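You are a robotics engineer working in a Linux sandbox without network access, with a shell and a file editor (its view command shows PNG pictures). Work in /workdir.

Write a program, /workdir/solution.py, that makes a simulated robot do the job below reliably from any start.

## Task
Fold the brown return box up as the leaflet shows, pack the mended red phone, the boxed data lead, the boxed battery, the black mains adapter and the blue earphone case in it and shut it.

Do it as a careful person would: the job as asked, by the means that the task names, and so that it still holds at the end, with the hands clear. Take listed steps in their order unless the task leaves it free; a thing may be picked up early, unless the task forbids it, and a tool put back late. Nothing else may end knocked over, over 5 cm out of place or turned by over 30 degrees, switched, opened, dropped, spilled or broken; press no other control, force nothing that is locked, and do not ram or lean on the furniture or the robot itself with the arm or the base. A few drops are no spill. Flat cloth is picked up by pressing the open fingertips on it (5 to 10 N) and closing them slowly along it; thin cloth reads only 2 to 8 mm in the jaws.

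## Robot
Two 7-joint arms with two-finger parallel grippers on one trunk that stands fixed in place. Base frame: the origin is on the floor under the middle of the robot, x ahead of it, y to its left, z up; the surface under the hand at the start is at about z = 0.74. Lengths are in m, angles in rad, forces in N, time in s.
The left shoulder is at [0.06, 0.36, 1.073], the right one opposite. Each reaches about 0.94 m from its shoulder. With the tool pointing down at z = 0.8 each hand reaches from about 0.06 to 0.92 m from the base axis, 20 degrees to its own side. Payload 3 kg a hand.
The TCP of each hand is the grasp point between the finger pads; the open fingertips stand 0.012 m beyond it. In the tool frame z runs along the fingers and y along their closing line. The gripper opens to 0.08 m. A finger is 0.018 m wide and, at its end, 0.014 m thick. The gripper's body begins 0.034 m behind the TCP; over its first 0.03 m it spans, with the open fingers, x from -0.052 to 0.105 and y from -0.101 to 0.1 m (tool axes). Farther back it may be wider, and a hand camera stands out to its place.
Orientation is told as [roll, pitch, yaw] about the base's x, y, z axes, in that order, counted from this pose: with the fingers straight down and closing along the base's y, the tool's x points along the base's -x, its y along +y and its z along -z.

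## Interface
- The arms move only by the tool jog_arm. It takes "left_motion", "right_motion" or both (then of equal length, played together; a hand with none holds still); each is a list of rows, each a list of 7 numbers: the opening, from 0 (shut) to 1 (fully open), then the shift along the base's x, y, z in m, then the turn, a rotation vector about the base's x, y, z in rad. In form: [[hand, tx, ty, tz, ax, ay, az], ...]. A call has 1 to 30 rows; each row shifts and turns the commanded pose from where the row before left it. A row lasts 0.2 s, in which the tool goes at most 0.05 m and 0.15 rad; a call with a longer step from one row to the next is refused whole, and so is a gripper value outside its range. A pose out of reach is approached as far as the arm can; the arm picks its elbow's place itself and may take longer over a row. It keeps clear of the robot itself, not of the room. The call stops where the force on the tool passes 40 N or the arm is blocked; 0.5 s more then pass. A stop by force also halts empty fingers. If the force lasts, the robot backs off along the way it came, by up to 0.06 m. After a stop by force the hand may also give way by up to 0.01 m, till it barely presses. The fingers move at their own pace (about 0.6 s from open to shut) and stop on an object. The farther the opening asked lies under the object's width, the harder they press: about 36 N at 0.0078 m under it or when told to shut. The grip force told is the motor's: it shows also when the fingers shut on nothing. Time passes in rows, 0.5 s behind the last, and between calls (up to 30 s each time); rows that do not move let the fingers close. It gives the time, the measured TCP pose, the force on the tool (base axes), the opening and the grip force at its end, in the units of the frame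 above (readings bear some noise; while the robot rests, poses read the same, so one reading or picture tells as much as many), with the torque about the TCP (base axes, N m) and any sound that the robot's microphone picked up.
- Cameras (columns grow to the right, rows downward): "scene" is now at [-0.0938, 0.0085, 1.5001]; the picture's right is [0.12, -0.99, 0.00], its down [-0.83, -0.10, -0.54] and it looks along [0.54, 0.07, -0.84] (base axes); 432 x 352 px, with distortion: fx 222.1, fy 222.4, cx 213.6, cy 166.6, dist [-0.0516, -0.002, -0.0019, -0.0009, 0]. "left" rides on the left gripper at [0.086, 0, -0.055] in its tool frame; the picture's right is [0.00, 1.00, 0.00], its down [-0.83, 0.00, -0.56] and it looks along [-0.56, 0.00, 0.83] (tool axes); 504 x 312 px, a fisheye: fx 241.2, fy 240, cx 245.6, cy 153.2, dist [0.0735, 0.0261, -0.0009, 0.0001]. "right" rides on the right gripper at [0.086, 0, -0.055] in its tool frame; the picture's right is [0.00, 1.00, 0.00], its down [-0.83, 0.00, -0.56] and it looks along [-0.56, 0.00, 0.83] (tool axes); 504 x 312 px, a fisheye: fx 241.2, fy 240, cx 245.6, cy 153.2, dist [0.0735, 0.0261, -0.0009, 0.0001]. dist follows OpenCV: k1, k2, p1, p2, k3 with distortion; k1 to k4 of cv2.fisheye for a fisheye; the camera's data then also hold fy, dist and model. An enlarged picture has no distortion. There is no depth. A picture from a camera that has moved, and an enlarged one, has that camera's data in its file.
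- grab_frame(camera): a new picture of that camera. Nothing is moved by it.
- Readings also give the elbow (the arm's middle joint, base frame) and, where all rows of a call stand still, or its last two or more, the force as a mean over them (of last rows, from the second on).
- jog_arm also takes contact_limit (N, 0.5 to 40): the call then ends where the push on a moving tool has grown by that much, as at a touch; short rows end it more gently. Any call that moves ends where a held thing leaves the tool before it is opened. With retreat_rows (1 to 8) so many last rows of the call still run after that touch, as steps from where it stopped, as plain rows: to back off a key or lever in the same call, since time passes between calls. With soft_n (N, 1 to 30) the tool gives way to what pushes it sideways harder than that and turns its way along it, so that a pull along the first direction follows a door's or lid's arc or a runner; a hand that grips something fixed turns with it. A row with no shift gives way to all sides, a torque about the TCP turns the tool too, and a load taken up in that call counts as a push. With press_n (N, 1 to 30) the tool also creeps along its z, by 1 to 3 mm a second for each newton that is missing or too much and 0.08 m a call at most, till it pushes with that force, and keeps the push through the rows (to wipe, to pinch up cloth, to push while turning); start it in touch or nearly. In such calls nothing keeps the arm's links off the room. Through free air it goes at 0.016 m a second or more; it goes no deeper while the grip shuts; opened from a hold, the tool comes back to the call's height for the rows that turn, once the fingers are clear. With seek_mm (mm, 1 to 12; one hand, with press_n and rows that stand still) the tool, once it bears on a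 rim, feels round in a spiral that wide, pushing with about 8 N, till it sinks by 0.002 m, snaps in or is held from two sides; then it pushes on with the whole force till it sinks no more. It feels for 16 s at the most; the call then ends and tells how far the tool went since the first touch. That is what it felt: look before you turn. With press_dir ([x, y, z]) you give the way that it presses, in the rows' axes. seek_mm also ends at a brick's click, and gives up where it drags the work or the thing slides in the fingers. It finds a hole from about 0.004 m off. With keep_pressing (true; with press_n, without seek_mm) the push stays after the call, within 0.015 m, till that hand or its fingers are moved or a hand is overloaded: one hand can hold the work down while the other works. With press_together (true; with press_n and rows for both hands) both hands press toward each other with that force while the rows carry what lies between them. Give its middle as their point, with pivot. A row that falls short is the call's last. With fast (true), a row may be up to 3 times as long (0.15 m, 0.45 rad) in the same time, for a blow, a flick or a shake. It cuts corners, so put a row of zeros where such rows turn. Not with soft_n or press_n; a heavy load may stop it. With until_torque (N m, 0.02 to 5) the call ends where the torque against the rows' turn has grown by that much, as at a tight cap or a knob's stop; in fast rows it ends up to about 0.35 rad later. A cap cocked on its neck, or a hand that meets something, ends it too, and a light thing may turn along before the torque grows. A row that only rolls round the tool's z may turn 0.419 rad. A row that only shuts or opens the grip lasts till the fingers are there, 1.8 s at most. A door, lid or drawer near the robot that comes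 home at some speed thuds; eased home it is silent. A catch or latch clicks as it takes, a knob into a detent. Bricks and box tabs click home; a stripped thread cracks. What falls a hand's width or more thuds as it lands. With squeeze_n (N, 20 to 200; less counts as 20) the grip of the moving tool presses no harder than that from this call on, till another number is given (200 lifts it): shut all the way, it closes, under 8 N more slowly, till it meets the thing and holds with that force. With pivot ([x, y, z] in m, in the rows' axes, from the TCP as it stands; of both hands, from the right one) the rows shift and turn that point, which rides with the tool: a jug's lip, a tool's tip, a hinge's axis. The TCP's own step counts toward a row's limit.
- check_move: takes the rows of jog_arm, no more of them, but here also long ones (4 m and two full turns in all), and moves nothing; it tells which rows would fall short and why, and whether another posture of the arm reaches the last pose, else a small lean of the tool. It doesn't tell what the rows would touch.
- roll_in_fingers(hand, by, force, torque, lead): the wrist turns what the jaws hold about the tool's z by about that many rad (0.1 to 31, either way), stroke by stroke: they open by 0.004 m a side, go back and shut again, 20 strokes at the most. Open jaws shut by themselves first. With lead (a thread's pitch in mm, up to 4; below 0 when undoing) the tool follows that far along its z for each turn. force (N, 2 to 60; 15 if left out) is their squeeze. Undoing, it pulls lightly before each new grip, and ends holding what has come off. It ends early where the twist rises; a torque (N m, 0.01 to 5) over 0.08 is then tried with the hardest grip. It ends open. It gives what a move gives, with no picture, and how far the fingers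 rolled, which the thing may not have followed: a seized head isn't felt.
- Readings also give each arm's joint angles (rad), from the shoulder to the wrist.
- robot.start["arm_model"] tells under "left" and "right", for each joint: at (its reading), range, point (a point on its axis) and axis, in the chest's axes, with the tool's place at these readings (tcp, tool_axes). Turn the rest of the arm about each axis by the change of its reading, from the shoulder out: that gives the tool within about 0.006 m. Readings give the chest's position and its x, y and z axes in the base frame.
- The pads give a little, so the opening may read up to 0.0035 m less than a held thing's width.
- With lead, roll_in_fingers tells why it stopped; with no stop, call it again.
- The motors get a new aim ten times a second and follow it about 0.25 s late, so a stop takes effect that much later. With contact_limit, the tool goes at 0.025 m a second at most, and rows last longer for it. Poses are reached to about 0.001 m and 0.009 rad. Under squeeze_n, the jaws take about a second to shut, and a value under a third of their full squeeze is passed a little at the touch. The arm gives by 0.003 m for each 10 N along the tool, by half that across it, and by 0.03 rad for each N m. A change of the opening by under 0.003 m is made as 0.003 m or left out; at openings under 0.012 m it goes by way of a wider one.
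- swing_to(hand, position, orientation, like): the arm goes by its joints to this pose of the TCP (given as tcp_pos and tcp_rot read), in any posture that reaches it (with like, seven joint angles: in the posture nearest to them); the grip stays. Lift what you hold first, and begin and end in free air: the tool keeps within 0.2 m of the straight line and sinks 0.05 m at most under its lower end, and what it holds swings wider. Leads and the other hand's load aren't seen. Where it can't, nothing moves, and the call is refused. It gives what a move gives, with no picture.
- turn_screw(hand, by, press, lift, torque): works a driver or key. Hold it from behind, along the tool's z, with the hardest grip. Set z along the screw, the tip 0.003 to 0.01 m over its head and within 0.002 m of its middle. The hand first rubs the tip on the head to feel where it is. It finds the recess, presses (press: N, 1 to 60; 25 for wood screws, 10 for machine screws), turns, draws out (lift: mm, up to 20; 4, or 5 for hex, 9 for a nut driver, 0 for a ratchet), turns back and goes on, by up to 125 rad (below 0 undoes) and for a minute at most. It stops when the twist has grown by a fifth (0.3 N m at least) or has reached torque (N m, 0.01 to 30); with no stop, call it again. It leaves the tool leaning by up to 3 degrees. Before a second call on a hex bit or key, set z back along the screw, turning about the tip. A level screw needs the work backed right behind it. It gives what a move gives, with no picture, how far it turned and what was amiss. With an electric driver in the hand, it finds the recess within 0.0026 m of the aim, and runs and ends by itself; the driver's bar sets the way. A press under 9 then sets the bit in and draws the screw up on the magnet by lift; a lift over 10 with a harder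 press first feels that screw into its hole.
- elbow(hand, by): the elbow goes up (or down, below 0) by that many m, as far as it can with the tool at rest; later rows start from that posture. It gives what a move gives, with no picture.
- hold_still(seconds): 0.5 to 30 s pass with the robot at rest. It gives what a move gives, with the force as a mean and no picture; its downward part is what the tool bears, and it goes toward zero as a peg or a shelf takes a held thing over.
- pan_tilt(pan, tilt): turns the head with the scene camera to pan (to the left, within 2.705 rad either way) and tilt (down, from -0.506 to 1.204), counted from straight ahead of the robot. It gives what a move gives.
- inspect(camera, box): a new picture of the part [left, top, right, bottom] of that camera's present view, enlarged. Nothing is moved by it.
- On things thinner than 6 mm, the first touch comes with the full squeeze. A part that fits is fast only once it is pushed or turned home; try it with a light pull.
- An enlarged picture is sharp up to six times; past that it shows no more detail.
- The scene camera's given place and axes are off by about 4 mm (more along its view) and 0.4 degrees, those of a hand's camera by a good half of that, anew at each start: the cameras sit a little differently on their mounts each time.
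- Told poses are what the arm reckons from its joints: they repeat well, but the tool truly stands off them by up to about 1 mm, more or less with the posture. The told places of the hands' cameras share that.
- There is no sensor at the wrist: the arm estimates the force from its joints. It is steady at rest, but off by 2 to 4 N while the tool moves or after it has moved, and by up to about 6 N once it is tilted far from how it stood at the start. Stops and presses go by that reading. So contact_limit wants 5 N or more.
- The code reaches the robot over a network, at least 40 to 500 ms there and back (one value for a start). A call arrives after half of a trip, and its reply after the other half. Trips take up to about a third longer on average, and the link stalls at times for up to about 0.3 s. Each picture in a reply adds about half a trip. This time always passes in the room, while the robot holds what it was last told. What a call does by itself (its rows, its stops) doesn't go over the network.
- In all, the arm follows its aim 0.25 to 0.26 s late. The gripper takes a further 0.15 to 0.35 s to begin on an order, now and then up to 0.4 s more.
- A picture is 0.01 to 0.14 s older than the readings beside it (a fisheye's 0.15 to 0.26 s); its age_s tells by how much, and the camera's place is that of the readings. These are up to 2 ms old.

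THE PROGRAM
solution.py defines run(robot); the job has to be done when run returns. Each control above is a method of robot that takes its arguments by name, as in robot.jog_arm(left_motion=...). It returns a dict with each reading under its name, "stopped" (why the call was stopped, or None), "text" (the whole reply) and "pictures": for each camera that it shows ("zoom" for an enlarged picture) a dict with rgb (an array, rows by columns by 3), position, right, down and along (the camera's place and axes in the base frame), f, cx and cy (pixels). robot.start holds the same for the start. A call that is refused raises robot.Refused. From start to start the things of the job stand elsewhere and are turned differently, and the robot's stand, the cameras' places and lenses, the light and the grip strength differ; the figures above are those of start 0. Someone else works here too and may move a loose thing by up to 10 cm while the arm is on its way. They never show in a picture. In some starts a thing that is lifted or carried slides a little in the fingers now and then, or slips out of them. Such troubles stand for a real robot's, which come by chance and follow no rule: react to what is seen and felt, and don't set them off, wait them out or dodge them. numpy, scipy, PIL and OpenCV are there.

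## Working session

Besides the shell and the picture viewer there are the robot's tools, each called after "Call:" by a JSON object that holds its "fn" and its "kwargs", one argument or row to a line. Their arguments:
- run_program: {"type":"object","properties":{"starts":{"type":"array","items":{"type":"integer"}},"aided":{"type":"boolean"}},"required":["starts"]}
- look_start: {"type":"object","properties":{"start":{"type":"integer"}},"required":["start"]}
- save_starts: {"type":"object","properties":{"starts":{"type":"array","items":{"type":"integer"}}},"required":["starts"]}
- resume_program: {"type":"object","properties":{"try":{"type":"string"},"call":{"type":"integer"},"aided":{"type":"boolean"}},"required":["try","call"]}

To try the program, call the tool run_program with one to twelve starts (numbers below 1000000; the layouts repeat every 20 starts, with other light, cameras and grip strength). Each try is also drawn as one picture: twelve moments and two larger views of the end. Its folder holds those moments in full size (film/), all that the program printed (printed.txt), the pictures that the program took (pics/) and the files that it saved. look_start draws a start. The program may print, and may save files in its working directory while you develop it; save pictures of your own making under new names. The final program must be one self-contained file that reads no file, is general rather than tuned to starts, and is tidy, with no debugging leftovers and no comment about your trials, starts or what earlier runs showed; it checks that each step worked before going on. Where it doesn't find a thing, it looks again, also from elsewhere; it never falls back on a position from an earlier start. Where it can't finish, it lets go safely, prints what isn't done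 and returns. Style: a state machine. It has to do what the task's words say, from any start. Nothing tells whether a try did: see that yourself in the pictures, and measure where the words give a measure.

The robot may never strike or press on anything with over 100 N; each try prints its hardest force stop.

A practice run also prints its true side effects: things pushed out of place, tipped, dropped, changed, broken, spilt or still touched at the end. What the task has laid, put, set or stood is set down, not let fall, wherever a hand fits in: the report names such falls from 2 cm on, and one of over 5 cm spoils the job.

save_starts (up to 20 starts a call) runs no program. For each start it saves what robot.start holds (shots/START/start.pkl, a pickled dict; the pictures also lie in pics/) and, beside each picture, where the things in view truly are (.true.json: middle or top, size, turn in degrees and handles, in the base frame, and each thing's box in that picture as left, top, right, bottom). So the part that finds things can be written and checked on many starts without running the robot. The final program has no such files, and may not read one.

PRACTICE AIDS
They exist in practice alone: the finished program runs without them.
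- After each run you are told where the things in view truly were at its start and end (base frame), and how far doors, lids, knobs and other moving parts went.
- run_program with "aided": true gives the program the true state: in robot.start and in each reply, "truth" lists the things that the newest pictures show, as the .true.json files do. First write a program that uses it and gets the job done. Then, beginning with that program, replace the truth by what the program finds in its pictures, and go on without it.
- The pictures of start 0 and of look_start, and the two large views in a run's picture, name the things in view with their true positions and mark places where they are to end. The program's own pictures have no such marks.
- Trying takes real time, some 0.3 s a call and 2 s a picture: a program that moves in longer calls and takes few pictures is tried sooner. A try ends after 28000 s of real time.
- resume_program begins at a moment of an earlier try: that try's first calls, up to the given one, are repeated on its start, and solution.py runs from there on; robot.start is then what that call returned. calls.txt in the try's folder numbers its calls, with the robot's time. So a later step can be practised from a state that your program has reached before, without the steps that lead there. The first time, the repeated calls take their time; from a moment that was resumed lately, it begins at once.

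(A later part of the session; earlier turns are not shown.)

Call:
{"fn": "resume_program", "kwargs": {
  "try": "runs/043_start0",
  "call": 365,
  "aided": true
}}

```text
start 0: the program ran to its end; ended at 651 s after 49 calls; force stops 0; side effects: none; picture: runs/044_start0/film.png
truly, at the start (base frame, m): brown return box middle [0.434, 0.16, 0.741], turned 3.0 degrees; mended red phone middle [0.329, -0.192, 0.752], turned -90.0 degrees; brown return box inside top [0.434, 0.162, 0.743], turned 3.0 degrees; boxed data lead middle [0.404, -0.174, 0.752], turned -90.0 degrees; boxed battery middle [0.478, -0.212, 0.752], turned -90.0 degrees; black mains adapter middle [0.549, -0.168, 0.754], turned -90.0 degrees; blue earphone case middle [0.599, -0.23, 0.753], turned -90.0 degrees; box leaflet middle [0.789, 0.08, 0.873], turned -89.0 degrees; grey goods tray middle [0.461, -0.192, 0.744], turned -90.0 degrees; white charging lead middle [0.567, -0.31, 0.742]; brown return box right side middle [0.576, 0.167, 0.741], turned to 0.0 degrees (shut 90.0, open 0.0); black charging lead middle [0.567, -0.434, 0.742]; brown return box right front ear middle [0.581, 0.049, 0.741], turned to -0.0 degrees (shut 90.0, open 0.0); small flat plug middle [0.666, -0.284, 0.744], turned -90.0 degrees; wide plug middle [0.667, -0.336, 0.744], turned -90.0 degrees; brown return box right back ear middle [0.57, 0.284, 0.741], turned to 0.0 degrees (shut 90.0, open 0.0)
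truly, at the end (base frame, m): brown return box middle [0.515, -0.007, 0.741], turned 0.0 degrees; mended red phone middle [0.473, -0.039, 0.751], turned -180.0 degrees; brown return box inside top [0.515, -0.005, 0.743], turned 0.0 degrees; boxed data lead middle [0.571, -0.039, 0.751], turned -180.0 degrees; boxed battery middle [0.521, 0.034, 0.751], turned 180.0 degrees; black mains adapter middle [0.452, 0.033, 0.753], turned 180.0 degrees; blue earphone case middle [0.586, 0.028, 0.752], turned -180.0 degrees; brown return box wall top middle [0.515, -0.095, 0.803], turned to 79.4 degrees (shut 90.0, open 0.0); brown return box front wall middle [0.515, -0.098, 0.772], turned to 89.6 degrees (shut 90.0, open 0.0); brown return box inner wall middle [0.515, -0.091, 0.774], turned to 99.8 degrees (shut 90.0, open 0.0); brown return box lid flap middle [0.516, 0.298, 0.879], turned to 40.2 degrees (shut 90.0, open 0.0); grey goods tray middle [0.459, -0.191, 0.744], turned -90.0 degrees; brown return box right front ear middle [0.597, -0.095, 0.773], turned to 89.6 degrees (shut 90.0, open 0.0); brown return box left front ear middle [0.432, -0.095, 0.773], turned to 89.6 degrees (shut 90.0, open 0.0); white charging lead middle [0.567, -0.31, 0.742]; small flat plug middle [0.666, -0.284, 0.744], turned -90.0 degrees
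truly, parts that move: brown return box right side turns from 90 (shut) to 0 (open) degrees: 0 at the start, 0 to 88.7 on the way, 88.7 at the end; brown return box right front ear turns from 90 (shut) to 0 (open) degrees: -0 at the start, -0 to 89.6 on the way, 89.6 at the end; brown return box right back ear turns from 90 (shut) to 0 (open) degrees: 0 at the start, 0 to 86.6 on the way, 86.6 at the end; brown return box inner wall turns from 90 (shut) to 0 (open) degrees: 100.8 at the start, 99.8 to 100.9 on the way, 99.8 at the end; brown return box front wall turns from 90 (shut) to 0 (open) degrees: 89.8 at the start, 89.6 to 89.8 on the way, 89.6 at the end; brown return box left front ear turns from 90 (shut) to 0 (open) degrees: 89.6 at the start, 89.6 to 89.6 on the way, 89.6 at the end; brown return box wall top turns from 90 (shut) to 0 (open) degrees: 79.5 at the start, 79.4 to 79.5 on the way, 79.4 at the end; brown return box left side turns from 90 (shut) to 0 (open) degrees: 88.7 at the start, 88.7 to 88.7 on the way, 88.7 at the end
      wt=79.4 rfe=89.6 rs=88.7 iw=99.8 fw=89.6 rbe=86.6 lfe=89.6 ls=88.7 bw=22.9 (0.515, -0.007, 0.0, 0)
frame [ 0.515 -0.007  0.74 ] -0.0
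grip t=588.0  r [ -37.2 -205.7 16.3] e[-0.2 0.3 -0.9] F[-0.4 -0.1 -1.8] w0.0455
      lf=40.2
   rel [ -0.1  -0.3 -13.3] 0 17.5 0.0455
      
   rel [  0.3  -0.2 -13.6] 0 17.0 0.0455
      lbe=86.1
   rel [  0.4  -0.1 -12.4] 0 17.2 0.0455
down t=596.9  r [ 6. 39.9 29.5] e[-0. -0.1 -2. ] F[-1.4 -0.5 -2. ] w0.0455
grip t=609.3  r [ 34.5 -161.5 20.4] e[ 0.5 0.5 -0.8] F[-1.4 -0.3 -1.5] w0.0355
      
   rel [ 0.4 -0.2 -6.6] 0 17.7 0.0355
      
   rel [ 0.2 -0.9 -6.6] 0 18.0 0.0355
      llw=87.9
   rel [-0.6 -0.2 -6. ] 1 18.4 0.0355
down t=618.1  r [-62.7 38.5 30.8] e[ 1.3 0.5 -0.7] F[-1.3 0.5 -1.4] w0.0355
grip t=634.1  r [ 85.6 -224. 19.2] e[1.6 0. 0. ] F[-1.3 -0.1 -1.4] w0.0503
      
   rel [-1.9  0.5 -6.5] 1 21.5 0.0503
      
   rel [  0.1   0.  -11.1] 5 19.9 0.047
      rlw=86.8
   rel [  0.1   0.9 -10.9] 5 19.4 0.047
down t=643.3  r [71. 33. 31.5] e[ 1. -0. 0.] F[-2.5 -0.4 -2. ] w0.047
      
frame [ 0.515 -0.007  0.74 ] -0.19
brown return box [0. 0. 1.] 0.0 0
mended red phone [-42. -32.  11.] -180.0 0
boxed data lead [ 56. -32.  11.] -180.0 0
boxed battery [ 6. 41. 11.] 180.0 0
black mains adapter [-63.  40.  13.] 180.0 0
blue earphone case [71. 35. 12.] -180.0 0
grey goods tray [ -55. -184.    4.] -90.0 0
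white charging lead [  53. -303.    2.] None None
small flat plug [ 152. -276.    4.] -90.0 90
wide plug [ 153. -328.    4.] -90.0 90
round pin plug [ 156. -400.    4.] -90.0 90
```

```bash
cd /workdir && ls && cat lib.py && cat mk.sh last.sh && tail -5 runs/044_start0/calls.txt
```

```text
kin.py
last.sh
lib.py
mk.sh
pics
runs
shots
solution.py
start0
v
vis.py
import numpy as np, cv2, pickle, re
from scipy.spatial.transform import Rotation as Rot, Slerp
np.set_printoptions(precision=4,suppress=True,linewidth=200)
R0=np.diag([-1.,1,-1])
rad=np.radians
def rx(a): return Rot.from_rotvec([rad(a),0,0]).as_matrix()
def ry(a): return Rot.from_rotvec([0,rad(a),0]).as_matrix()
def rz(a): return Rot.from_rotvec([0,0,rad(a)]).as_matrix()
def A(*x): return np.array(x,float)
def S(a): return np.sin(rad(a))
def C(a): return np.cos(rad(a))
HANDS=('left','right')
class Bot:
    def __init__(s,robot):
        s.robot=robot; s.T={}; s.take(robot.start)
        if not hasattr(s,'r'): s.wait()
        s.op={h:min(1,round(s.r[h+'_width']/0.08,2)) for h in HANDS}
        s.cmd={h:(s.pos(h),s.rot(h)) for h in HANDS}
        s.cam=None; s.frame((0.45,0.2),0)
    def take(s,r):
        if 'left_tcp_pos' in r: s.r=r
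        for t in r.get('truth') or []: s.T[t['name'].replace('brown return box ','')]=t
        s.last=r
        extra=[l[:150] for l in r['text'].split('\n') if not re.match(r'(left_|right_|chest|head|clock|taken|stops so|\w+ joints allow)',l) and 'times; it has' not in l and 'as much as was asked' not in l]
        if extra: print('  TEXT',extra)
        return r
    def pos(s,h): return np.array(s.r[h+'_tcp_pos'])
    def rot(s,h): return Rot.from_euler('xyz',s.r[h+'_tcp_rot']).as_matrix()@R0
    def force(s,h): return np.array(s.r[h+'_force'])
    def sync(s,h): s.cmd[h]=(s.pos(h),s.rot(h))
    def rows(s,paths,step=0.04,turn=0.13):
        cur={h:s.cmd[h] for h in paths}; out={h:[] for h in paths}
        for k in range(max(len(p) for p in paths.values())):
            n=1; seg={}
            for h in paths:
                w=paths[h][min(k,len(paths[h])-1)]; p=cur[h][0] if w[0] is None else np.array(w[0],float); R=cur[h][1] if len(w)<2 or w[1] is None else w[1]
                if len(w)>2 and w[2] is not None: s.op[h]=w[2]
                d=p-cur[h][0]; v=Rot.from_matrix(R@cur[h][1].T).as_rotvec()
                n=max(n,int(np.ceil(np.linalg.norm(d)/step)),int(np.ceil(np.linalg.norm(v)/turn))); seg[h]=(d,v); cur[h]=(p,R)
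            for h in paths: out[h]+=[[float(s.op[h]),*map(float,seg[h][0]/n),*map(float,seg[h][1]/n)]]*n
        return out
    def send(s,rows,**kw):
        r=s.take(s.robot.jog_arm(**{h+'_motion':v for h,v in rows.items()},**kw))
        for h,v in rows.items():
            p,R=s.cmd[h]; m=re.search(r'in row (\d+)',r['stopped'] or '')
            for i,x in enumerate(v):
                x=np.array(x)
                if m and i==int(m.group(1))-1:
                    d=x[1:4]; 
                    if d@d>0: p=p+d*((s.pos(h)-p)@d)/(d@d)
                    break
                p=p+x[1:4]; R=Rot.from_rotvec(x[4:]).as_matrix()@R
            s.cmd[h]=(p,R)
            if r['stopped'] and 'as much as was asked' not in r['stopped'] or 'press_n' in kw or 'soft_n' in kw: s.sync(h)
            elif np.linalg.norm(s.pos(h)-p)>0.012: print('  SHORT',h,s.pos(h)-p); s.sync(h); r['stopped']='short'
        return r
    def move(s,left=None,right=None,step=0.04,turn=0.13,**kw):
        paths={h:p for h,p in(('left',left),('right',right)) if p is not None}
        rows=s.rows(paths,step,turn); n=len(next(iter(rows.values())))
        for i in range(0,n,30):
            r=s.send({h:v[i:i+30] for h,v in rows.items()},**kw)
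            if r['stopped']: break
        if r['stopped'] and 'as much as was asked' not in r['stopped'] and 'held thing' not in r['stopped']: s.q(); raise SystemExit
        return r
    def go(s,h,p=None,R=None,op=None,**kw): return s.move(**{h:[(p,R,op)]},**kw)
    def path(s,h,w,**kw): return s.move(**{h:w},**kw)
    def jog(s,h,rows,**kw): return s.send({h:[[s.op[h],*map(float,x)] for x in rows]},**kw)
    def snap(s,c='scene'): return s.take(s.robot.grab_frame(camera=c))['pictures'][c]
    def zoom(s,box,c='scene'): return s.take(s.robot.inspect(camera=c,box=[int(b) for b in box]))['pictures']['zoom']
    def wait(s,t=0.5): return s.take(s.robot.hold_still(seconds=t))
    def frame(s,c=None,yaw=None):
        if c is None:
            b=s.T['brown return box']; yaw=b['yaw']; c=b['centre']
        s.c=A(*c[:2],0.74); s.yaw=yaw; s.Q=rz(yaw)
    def W(s,u,v,z): return s.c+s.Q@A(u,v,z)
    def B(s,p): return s.Q.T@(np.array(p)-s.c)
    def show(s,tag,h=None):
        t=''
        for k in ([h] if h else HANDS): t+=f" {k[0]} {np.round(s.B(s.pos(k))*1000,1)} e{np.round(s.Q.T@(s.pos(k)-s.cmd[k][0])*1000,1)} F{np.round(s.Q.T@s.force(k),1)} w{s.r[k+'_width']}"
        print(f"{tag} t={s.r['clock']}",re.sub(r' +',' ',t))
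    def angles(s):
        tr=s.last.get('truth') or []
        b=[t for t in tr if t['name']=='brown return box']
        print('     ',{t['name'][17:]:t['now'] for t in tr if 'now' in t and abs(t['now'])>0.4},[(t['centre'],t['yaw'],t['tilt']) for t in b])
    def view(s,X,half=60):
        if s.cam is None: s.cam=s.robot.start['pictures'].get('scene') or s.snap()
        p=s.cam
        X=np.array(X)-p['position']; u=p['f']*(X@p['right'])/(X@p['along'])+p['cx']; v=p['f']*(X@p['down'])/(X@p['along'])+p['cy']
        z=s.zoom([max(0,u-half),max(0,v-half*.81),u+half,v+half*.81]); s.angles(); return z
    def M(s,u,v,z): return s.W(u/1000,v/1000,z/1000)
    def ori(s,cam,lean=0,roll=0):
        # cam: direction of the camera side in the box frame (deg); lean: away from the camera side; roll about the horizontal camera direction
        return s.Q@rz(cam-180)@rx(-roll)@ry(lean)@R0
    def here(s,h): return s.B(s.cmd[h][0])*1000
    def hold(s,h,u,v,R,op=0,n=25,z=15.2):
        s.go(h,s.M(u,v,z+8),R,op,step=0.015); f0=s.force(h)
        s.go(h,s.M(u,v,z-4),step=0.003)
        for k in range(2):
            f=s.force(h)-f0; s.go(h,s.cmd[h][0]+A(f[0]/5000,f[1]/5000,(f[2]-n)/3600),step=0.003)
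        s.show('hold',h)
    def fix(s):
        t=s.T['brown return box']; yaw=t['yaw']
        tr={x['name'][17:]:x for x in s.last.get('truth') or []}
        for k in ('lid flap','lid','back wall'):
            if 'pivot' in tr.get(k,{}) and 'brown return box'[17:] in tr:
                d=np.array(tr[k]['pivot'][:2])-t['centre'][:2]; yaw=np.degrees(np.arctan2(-d[0],d[1])); break
        s.frame(t['centre'],yaw); print('frame',s.c,round(yaw,2))
    def arc(s,hinge,n,a,rr,half=12.5,off=1.5,drop=12.3):
        n=A(*n,0); z=A(0,0,1)
        return A(*hinge,1.5)+rr*(C(a)*n+S(a)*z)+off*(S(a)*n-C(a)*z)+half*n+drop*z
    def P(s,h,pts,**kw): return s.path(h,[(s.M(*p),) for p in pts],**kw)
    def now(s,k): return s.T[k]['now']
    def lift(s,h,hinge,n,r,R,half=12.5,top=45,N=7,release=True,a0=0):
        n3=A(*n,0); M=lambda p:s.M(*p); Z=A(0,0,1)
        e=s.arc(hinge,n,a0,r,half); e[2]=12.2+0.8
        s.go(h,M(e+n3*7+Z*14),R,0,step=0.02); s.go(h,M(e+n3*7-Z*4),step=0.004); s.show('table',h)
        zz=lambda: s.B(s.pos(h))[2]*1000
        zt=np.clip(zz(),11,13.5)+0.9; e[2]=zt
        s.go(h,M(e+n3*7+Z*0.5),step=0.004)
        for k in (5,3):
            e[2]-=0.8*(zz()-zt); s.go(h,M(e+n3*k),step=0.002); s.show('appr',h)
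        f0=s.force(h); push=lambda: (s.force(h)-f0)@s.Q@n3
        for k in range(9):
            e[2]-=0.6*(zz()-zt); p=e-n3*1.5*k; s.go(h,M(p),step=0.002)
            if push()>N-1: break
        s.show(f'edge {k} f={push():.1f}',h); d=(s.B(s.pos(h))*1000-e)@n3
        p=p-r*(C(a0)*n3+Z*S(a0)); rr=r; log=[]
        for aa in ((2,4),(7,10),(14,18),(23,28),(34,40,top)):
            rr-=np.clip((N+1-push())/5,-0.5,1.5)
            s.P(h,[p+rr*(C(a)*n3+Z*S(a)) for a in a0+A(*aa)*(top-a0)/top],step=0.008); log.append(round(push(),1))
        print('  push',np.array(log),rr-r); s.angles()
        if not release: return d
        s.P(h,[p+(r+7)*(C(top)*n3+Z*S(top)),p+n3*(r+8)+Z*S(top)*r]); s.angles()
        return d
    def over(s,h,hg,n,r,tops,rr=48,half=12.5,fmax=22):
        w=[s.arc(hg,n,0,r,half)+A(*n,0)*6+A(0,0,30),s.arc(hg,n,0,r,half)+A(*n,0)*4+A(0,0,6)]
        w+=[s.arc(hg,n,a,r,half)+A(0,0,-(r-rr)) for a in range(20,91,10)]
        w+=[s.arc(hg,n,a,rr,half) for a in range(100,tops[0],10)]
        s.P(h,w,step=0.015)
        for a in tops:
            s.P(h,[s.arc(hg,n,a,rr,half)],step=0.005); s.show(f'fold{a}',h); s.angles()
            if s.force(h)[2]>fmax: break
        s.P(h,[s.arc(hg,n,a,rr,half) for a in range(a-10,89,-15)]+[s.arc(hg,n,75,r,half),s.arc(hg,n,75,r,half)+A(0,0,40)],step=0.015); s.angles()
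    def up(s,h,z=130):
        p=s.here(h); s.go(h,s.M(p[0],p[1],z))
    def q(s): print('   q',[s.r[h+'_joint angles'] for h in HANDS])
    def park(s,*hs):
        s.move(**{h:[(s.M(*s.here(h)[:2],140),)] for h in hs})
        s.move(**{h:[(A(0.42,0.55 if h=='left' else -0.25,1.0),rz(-s.yaw)@s.ori(135 if h=='left' else -135))] for h in hs})
    def look(s,v=0,half=70):
        s.view(s.M(0,v,0),half); s.fix()
    def rowto(s,h,p,R,p0=None,Q=None):
        if p0 is None: p0,Q=s.cmd[h]
        return [0.0,*map(float,p-p0),*map(float,Rot.from_matrix(R@Q.T).as_rotvec())]
    def ear(s,h,su,sv,R,pin=0.11,roll=4):
        M=lambda i,o,z: s.M(su*(111.5-i),sv*(88.5+o),z)
        Rr=s.Q@ry(su*roll)@s.Q.T@R; g=32; O=-g-6; I=g+6
        s.path(h,[(M(-42-O,50,110),Rr,0.8),(M(-42-O,50,38),)],step=0.02)
        s.path(h,[(M(-22-O,51,37),),(M(-5-O,51,37),)],step=0.008); s.angles()
        for aa in ((5,12),(20,30),(40,50,60,75,90,105)):
            s.path(h,[(M(51*S(a)-O,51*C(a),min(47,37+a*0.2)),) for a in aa],step=0.008); s.angles()
            if np.linalg.norm(s.force(h))>10: raise SystemExit
        s.path(h,[(M(49-O,20,48),),(M(42-O,55,48),),(M(34-I,55,46),R)],step=0.02); s.angles()
        s.path(h,[(M(49*S(a)-I,49*C(a),45),) for a in (55,75,90,105,122)],step=0.01); s.angles()
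        s.go(h,M(2,-25,44),op=pin,squeeze_n=20); s.wait(0.6); s.show('pinch',h); s.angles()
        s.go(h,op=0.8); s.path(h,[(M(6,0,48),),(M(6,22,50),),(M(6,22,110),)],step=0.015); s.angles()
    def angles(s):
        tr=s.last.get('truth') or []
        b=[t for t in tr if t['name']=='brown return box']
        old=getattr(s,'old',{}); now={''.join(w[0] for w in t['name'][17:].split()):t['now'] for t in tr if 'now' in t}
        print('     ',' '.join(f'{k}={v}' for k,v in now.items() if abs(v-old.get(k,0))>0.7),*[(*t['centre'][:2],t['yaw'],t['tilt']) for t in b if t['centre']!=old.get('c')])
        s.old={**old,**{k:v for k,v in now.items() if abs(v-old.get(k,0))>0.7},'c':b[0]['centre'] if b else None}
    def shift(s,x,y,yaw=0,h='right',su=-1):
        R=s.ori(-90 if h=='right' else 90); M=s.M
        s.path(h,[(M(su*116,0,110),R,0.6),(M(su*113,0,50),)],step=0.025); s.go(h,op=0,squeeze_n=20); s.wait(0.8)
        c=M(su*1.5,0,0); y0=s.yaw; s.frame((x,y),yaw)
        s.go(h,s.M(su*111.5,0,50),rz(yaw-y0)@R,step=0.012,turn=0.03); s.show('slid',h)
        s.go(h,op=0.6); s.park(h); s.look(0,80)
    def chain(s,t1,ph,r):
        d=lambda a:A(-C(a),S(a)); a=t1+ph
        return A(0,1.5)+61.2*d(t1)+6.8*d(t1+max(ph/2,ph-14))+r*d(a)+1.5*d(a-90)
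    def rollover(s,h,u,L=63.5):
        def T(t1,ph,op,drop=13):
            a=t1+ph
            p=s.chain(t1,ph,L)-A(0,drop) if a<90 else s.chain(t1,ph,L-drop)
            return (s.M(u,-91.5+p[0]-12.5-op/2,max(p[1],2)+12.2),None,op/80)
        for w in (((14,20,0),(16,32,0),(17,45,0),(19,60,0),(22,70,0),(28,74,0)),((32,74,14),(36,74,18),(41,74,22),(46,74,26),(52,72,30),(58,70,34),(64,68,38),(70,66,42)),((75,64,46),(80,62,46),(88,62,46)),((89,72,46),(89,82,46))):
            s.path(h,[T(*x) for x in w],step=0.008); s.show(f'a{w[-1]}',h); s.angles()
    def upright(s,h,su,v=90,roll=8):
        R=s.Q@ry(su*roll)@s.Q.T@s.ori(90); M=s.M
        def T(th):
            z=1.5+59.5*S(th)+40*C(th); i=40*S(th)-59.5*C(th)
            c=A(su*(111.5-i),v,z)
            return M(*(c-ry(su*roll)@A(su*78,0,35.3)))
        s.path(h,[(T(75)+A(0,0,0.02),R,0),(T(75)+A(0,0,0.003),)],step=0.02)
        for th in (82,88,92):
            s.go(h,T(th),step=0.004); s.show(f'up{th}'); s.angles()
        s.path(h,[(T(85)+A(0,0,0.003),),(T(80)+A(0,0,0.02),)],step=0.01); s.angles()
    def pinch(s,h,u):
        R=s.cmd[h][1]
        for op,z in ((46,58),(43,47),(36,38),(30,30),(36,22),(26,22),(0,22)):
            s.go(h,s.M(u,-93.5+max(op,20)/2,z+12.2),op=op/80,step=0.004,squeeze_n=200)
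        s.wait(0.5); s.show(f'{op} {z}',h); s.angles()
        RL=s.ori(179,0,12); s.hold('left',-10,78,RL,0,z=17.3,n=15)
        for ro in (3,6,9,12,15):
            w=s.r[h+'_width']*1000
            s.go(h,s.M(*(A(u,-93.5,22)+rx(ro)@A(0,w/2,12.2))),s.Q@rx(ro)@s.Q.T@R,turn=0.03); s.show(f'roll{ro}'); s.angles()
            if s.r[h+'_width']<0.012: break
        s.go(h,s.M(u,-88,34.2),R,turn=0.03); s.show('back',h); s.angles()
        s.view(s.M(0,-80,30),30)
        s.go(h,op=0.5); s.wait(); s.angles()
    def shift2(s,x,y,yaw=0):
        R=s.ori(180); M=s.M; h='right'
        s.path(h,[(M(0,-88,120),R,0.5),(M(0,-88,50),)],step=0.025); s.go(h,op=0,squeeze_n=20); s.wait(0.6)
        y0=s.yaw; s.frame((x,y),yaw)
        s.go(h,s.M(0,-88,50),rz(yaw-y0)@R,step=0.012,turn=0.03); s.show('slid',h)
        s.go(h,op=0.5); s.park(h); s.look(100,90)
    def lidpt(s,be,tl,tf=0,r=0,L=172):
        d=lambda a:A(C(a),S(a))
        return A(91.5,1.5)+61.5*d(be)+L*d(be+tl)+r*d(be+tl+tf)
    def lidang(s):
        s.view(s.M(0,120,60),25)
    def lidang(s):
        s.view(s.M(0,60,70),30)
        tr={x['name'][17:]:x for x in s.last.get('truth') or []}
        if 'lid' in tr and '' in tr:
            p=(np.array(tr['lid']['pivot'])-tr['']['centre'])*1000; print('        beta',round(np.degrees(np.arctan2(p[2],p[1]-91.5))))
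    def lidang(s): s.view(s.M(0,60,70),30)
    def swing(s,h,p,R,like):
        s.take(s.robot.swing_to(hand=h,position=[float(x) for x in p],orientation=[float(x) for x in Rot.from_matrix(R@R0.T).as_euler('xyz')],like=like)); s.sync(h); s.go(h,p,R); s.q()
#!/bin/bash
cat /workdir/lib.py - > /workdir/solution.py
#!/bin/bash
ls -d /workdir/runs/* | sort -V | tail -1
410 644.9 s jog_arm
411 646.0 s hold_still
412 647.5 s jog_arm
413 650.8 s jog_arm
414 651.0 s inspect
```

```bash
cd /workdir && for r in 042 044; do echo "=== $r"; n=$(wc -l < lib.py); sed -n '/^def run/,$p' runs/${r}_start0/solution.py; done; cat runs/042_start0/printed.txt | head -80
```

```text
=== 042
def run(robot):
    b=Bot(robot); b.look(100,90); M=b.M; b.op['right']=0
    b.frame((0.515,-0.006),0)
    b.go('right',op=0.5); b.up('right',140)
    RR=b.ori(-90,-25)
    E=lambda v,z,u=-35:(M(u,v-13.4,z+7.3),RR)
    b.path('right',[(M(-35,-125,130),RR,1),E(-102,42)]); b.path('right',[E(-94.5,42)],step=0.004)
    T=lambda v,z:(M(-35,v+101,z-35.3),b.ori(180),1)
    b.path('left',[T(340,290)]); b.swing('left',*T(340,150)[:2],[-1.0,0.5,0.7,2.55,-1.0,0.4,0.6])
    b.path('left',[T(320,51)]); b.q()
    for w in ([(296,51),(283,66),(265,88)],[(240,112),(205,132)],[(175,104),(150,82)],[(120,95)],[(99,103)],[(77,103)],[(62,103)],[(50,100)]):
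        b.path('left',[T(*x) for x in w],step=0.012); b.show(f'c{w[-1]}','left'); b.lidang()
    b.q(); b.view(M(0,0,100),60)
    b.path('right',[E(-130,50),(*E(-165,120,0),0),E(-130,165,0)])
    b.path('left',[T(46,85)],step=0.008); b.show('down','left'); b.lidang()
    b.view(M(0,0,100),60)
=== 044
def run(robot):
    b=Bot(robot); b.look(-60,90); M=b.M
    b.frame((0.515,-0.006),0)
    for name,w,h,u,v in (('boxed battery',46,16,6,40),('black mains adapter',36,20,-64,38),('blue earphone case',48,18,70,33)):
        t=b.T[name]; c=b.B(t['centre'])*1000; d=14; R=b.ori(-90); z=c[2]+h/2-d+12.2
        b.path('right',[(M(c[0],c[1],120),R,(w+16)/80),(M(c[0],c[1],z+20),)]); b.go('right',M(c[0],c[1],z-1),step=0.006)
        f0=b.force('right'); b.go('right',op=0,squeeze_n=20); b.wait(0.6); b.show('grip','right')
        def rel():
            b.view(b.pos('right'),25); print('   rel',((b.T[name]['centre']-b.pos('right'))*1000).round(1),b.T[name]['tilt'],b.r['right_grasp_force'],b.r['right_width'])
        b.path('right',[(M(c[0],c[1],z+10),)],step=0.005); rel()
        b.path('right',[(M(c[0],c[1],100),)],step=0.03); rel()
        b.path('right',[(M(u,v,100),b.ori(180))],step=0.03); rel()
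        b.path('right',[(M(u,v,45),)],step=0.03); b.go('right',M(u,v,31.5),step=0.005); b.show('down','right')
        b.go('right',op=(b.r['right_width']*1000+8)/80); b.wait(0.5); b.go('right',M(u,v,110),step=0.02)
    b.go('right',M(0,-200,200),b.ori(-90)); b.look(0,50)
    for k,t in b.T.items():
        if 'now' not in t and 'centre' in t: print(k,(b.B(t['centre'])*1000).round(),t.get('yaw'),t.get('tilt'))
      iw=100.9 fw=89.8 lfe=89.6 wt=79.4 ls=88.7 rfe=89.6 rs=88.7 lbe=86.1 (0.515, -0.006, 0.0, 0)
frame [ 0.515 -0.006  0.74 ] 0.0
   q [[-1.356, 0.218, 1.103, 2.625, -0.452, 0.459, 0.152], [-0.733, 0.86, 0.925, 2.419, -1.075, 0.246, -0.525]]
   q [[-0.859, 0.515, 0.546, 2.512, -0.979, 0.316, 0.59], [-0.733, 0.86, 0.925, 2.419, -1.077, 0.246, -0.525]]
c(265, 88) t=554.2  l [-34.6 366.3 52.6] e[ 0.4 0.3 -0.1] F[-0.7 0.9 -0.3] w0.0798
      iw=99.8 lf=40.2 l=9.4 (0.515, -0.007, 0.0, 0)
c(205, 132) t=556.5  l [-34.3 306. 97. ] e[0.7 0. 0.3] F[-1. 1. 0.8] w0.0798
      l=13.5 (0.515, -0.007, 0.0, 0)
c(150, 82) t=558.7  l [-34.7 251.4 46.1] e[ 0.3 0.4 -0.6] F[ 0.2 0.9 -0.4] w0.0798
      l=15.3 bw=60.0 (0.515, -0.008, 0.0, 0)
c(120, 95) t=560.4  l [-34. 220.9 59.7] e[ 1. -0.1 -0. ] F[ 0.2 -0.4 0. ] w0.0798
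      bw=69.5 l=16.1 (0.515, -0.007, 0.0, 2)
c(99, 103) t=561.6  l [-34.4 199.5 67.3] e[ 0.6 -0.5 -0.4] F[-1.1 0.7 -0.4] w0.0798
      bw=76.7 lbe=88.6 (0.515, -0.006, 0.0, 3)
c(77, 103) t=562.9  l [-33.8 177.3 67.2] e[ 1.2 -0.7 -0.5] F[0.2 1.1 0.1] w0.0798
      bw=89.4 lbe=89.6
c(62, 103) t=564.2  l [-34.4 164.5 67.2] e[ 0.6 1.5 -0.5] F[0.5 5.5 1.4] w0.0798
      bw=90.4 (0.515, -0.006, 0.0, 5)
c(50, 100) t=565.5  l [-34.4 152.2 65. ] e[0.6 1.2 0.3] F[-0.1 6. 3.1] w0.0798
      lfe=90.7 rfe=90.7 (0.515, -0.007, 0.0, 5)
   q [[-0.436, 0.494, 0.794, 2.428, -0.791, 0.483, 1.03], [-0.735, 0.86, 0.923, 2.419, -1.075, 0.248, -0.529]]
      
down t=568.9  l [-34. 147.1 50.3] e[1. 0.1 0.6] F[1.2 2.3 4.6] w0.0798
      rbe=90.0 l=36.1 lfe=89.6 (0.515, -0.029, 0.0, 0)
      
```

```bash
cd /workdir && ls runs/042_start0 runs/042_start0/pics | tail -20; ls runs/044_start0/pics | tail -3; ls v | head -80; cat vis.py kin.py
```

```text
411_zoom.json
411_zoom.png
413_zoom.json
413_zoom.png
415_zoom.json
415_zoom.png
417_zoom.json
417_zoom.png
420_zoom.json
420_zoom.png
422_zoom.json
422_zoom.png
424_zoom.json
424_zoom.png
425_zoom.json
425_zoom.png
428_zoom.json
428_zoom.png
429_zoom.json
429_zoom.png
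467_zoom.png
475_zoom.json
475_zoom.png
arm.py
blank.png
c2.py
chain.py
leaf.png
m.png
o.png
ortho.png
s0.png
scenes0.png
scenes1.png
import numpy as np, cv2, json
from PIL import Image
def load(path):
    d=json.load(open(path.replace('.png','.json')))
    d['rgb']=np.array(Image.open(path).convert('RGB'))
    return d
def project(p,X):
    X=np.asarray(X,float)-np.array(p['position'])
    x=X@np.array(p['right']); y=X@np.array(p['down']); z=X@np.array(p['along'])
    fy=p.get('fy',p['f']); m=p.get('model')
    if m=='fisheye':
        r=np.hypot(x,y); th=np.arctan2(r,z); k=p['dist']
        t=th*(1+k[0]*th**2+k[1]*th**4+k[2]*th**6+k[3]*th**8)
        s=t/np.maximum(r,1e-12); a,b=x*s,y*s
    else:
        a,b=x/z,y/z
        if m=='radial':
            k1,k2,p1,p2,k3=p['dist']; r2=a*a+b*b; g=1+k1*r2+k2*r2*r2+k3*r2**3
            a,b=a*g+2*p1*a*b+p2*(r2+2*a*a),b*g+p1*(r2+2*b*b)+2*p2*a*b
    return np.stack([p['f']*a+p['cx'],fy*b+p['cy']],-1)
def ortho(p,c,yaw,ur,vr,z,res=0.0005):
    # rows: +u up ; columns: +v left
    u=np.arange(ur[1],ur[0],-res); v=np.arange(vr[1],vr[0],-res)
    U,V=np.meshgrid(u,v,indexing='ij')
    X=np.stack([c[0]+U*np.cos(yaw)-V*np.sin(yaw),c[1]+U*np.sin(yaw)+V*np.cos(yaw),np.full_like(U,z)],-1)
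    q=project(p,X).astype(np.float32)
    return cv2.remap(p['rgb'],q[...,0],q[...,1],cv2.INTER_CUBIC)
def montage(paths,out,cols=3,w=None,labels=True):
    ims=[Image.open(p).convert('RGB') if isinstance(p,str) else Image.fromarray(p) for p in paths]
    if w: ims=[im.resize((w,int(im.size[1]*w/im.size[0])),Image.LANCZOS) for im in ims]
    W=max(i.size[0] for i in ims); H=max(i.size[1] for i in ims)
    M=Image.new('RGB',(W*cols,H*((len(ims)+cols-1)//cols)))
    from PIL import ImageDraw
    for j,im in enumerate(ims):
        if labels and isinstance(paths[j],str): ImageDraw.Draw(im).text((3,3),paths[j].split('/')[-1][:-4],fill=(255,255,0))
        M.paste(im,((j%cols)*W,(j//cols)*H))
    M.save(out)
import numpy as np, pickle
from scipy.spatial.transform import Rotation as Rot
AM=pickle.load(open('/workdir/shots/0/start.pkl','rb'))['arm_model']
CH=np.array([0,0,1.0729])
def fk(h,q):
    m=AM[h]; R=np.eye(3); t=np.zeros(3); P=[];Ax=[]
    for p,a,d in zip(m['point'],m['axis'],np.array(q)-m['at']):
        p=np.array(p);a=np.array(a)/np.linalg.norm(a); P.append(R@p+t+CH); Ax.append(R@a)
        Q=Rot.from_rotvec(a*d).as_matrix(); t=R@(p-Q@p)+t; R=R@Q
    return R@m['tcp']+t+CH, R@np.array(m['tool_axes']).T, np.array(P), np.array(Ax)
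def ik(h,p,R,q,it=60,pref=None):
    q=np.array(q,float); lo,hi=np.array(AM[h]['range']).T
    for i in range(it):
        x,Q,P,Ax=fk(h,q); e=np.r_[p-x,Rot.from_matrix(R@Q.T).as_rotvec()*0.3]
        J=np.r_[np.cross(Ax,x-P).T,Ax.T*0.3]; Ji=J.T@np.linalg.inv(J@J.T+1e-4*np.eye(6))
        d=Ji@e
        if pref is not None and i<it-15: d+=(np.eye(7)-Ji@J)@(pref-q)*0.2
        d*=min(1,0.3/np.abs(d).max()) if np.abs(d).max()>0 else 1
        q=np.clip(q+d,lo,hi)
    return q,np.linalg.norm(e)
```

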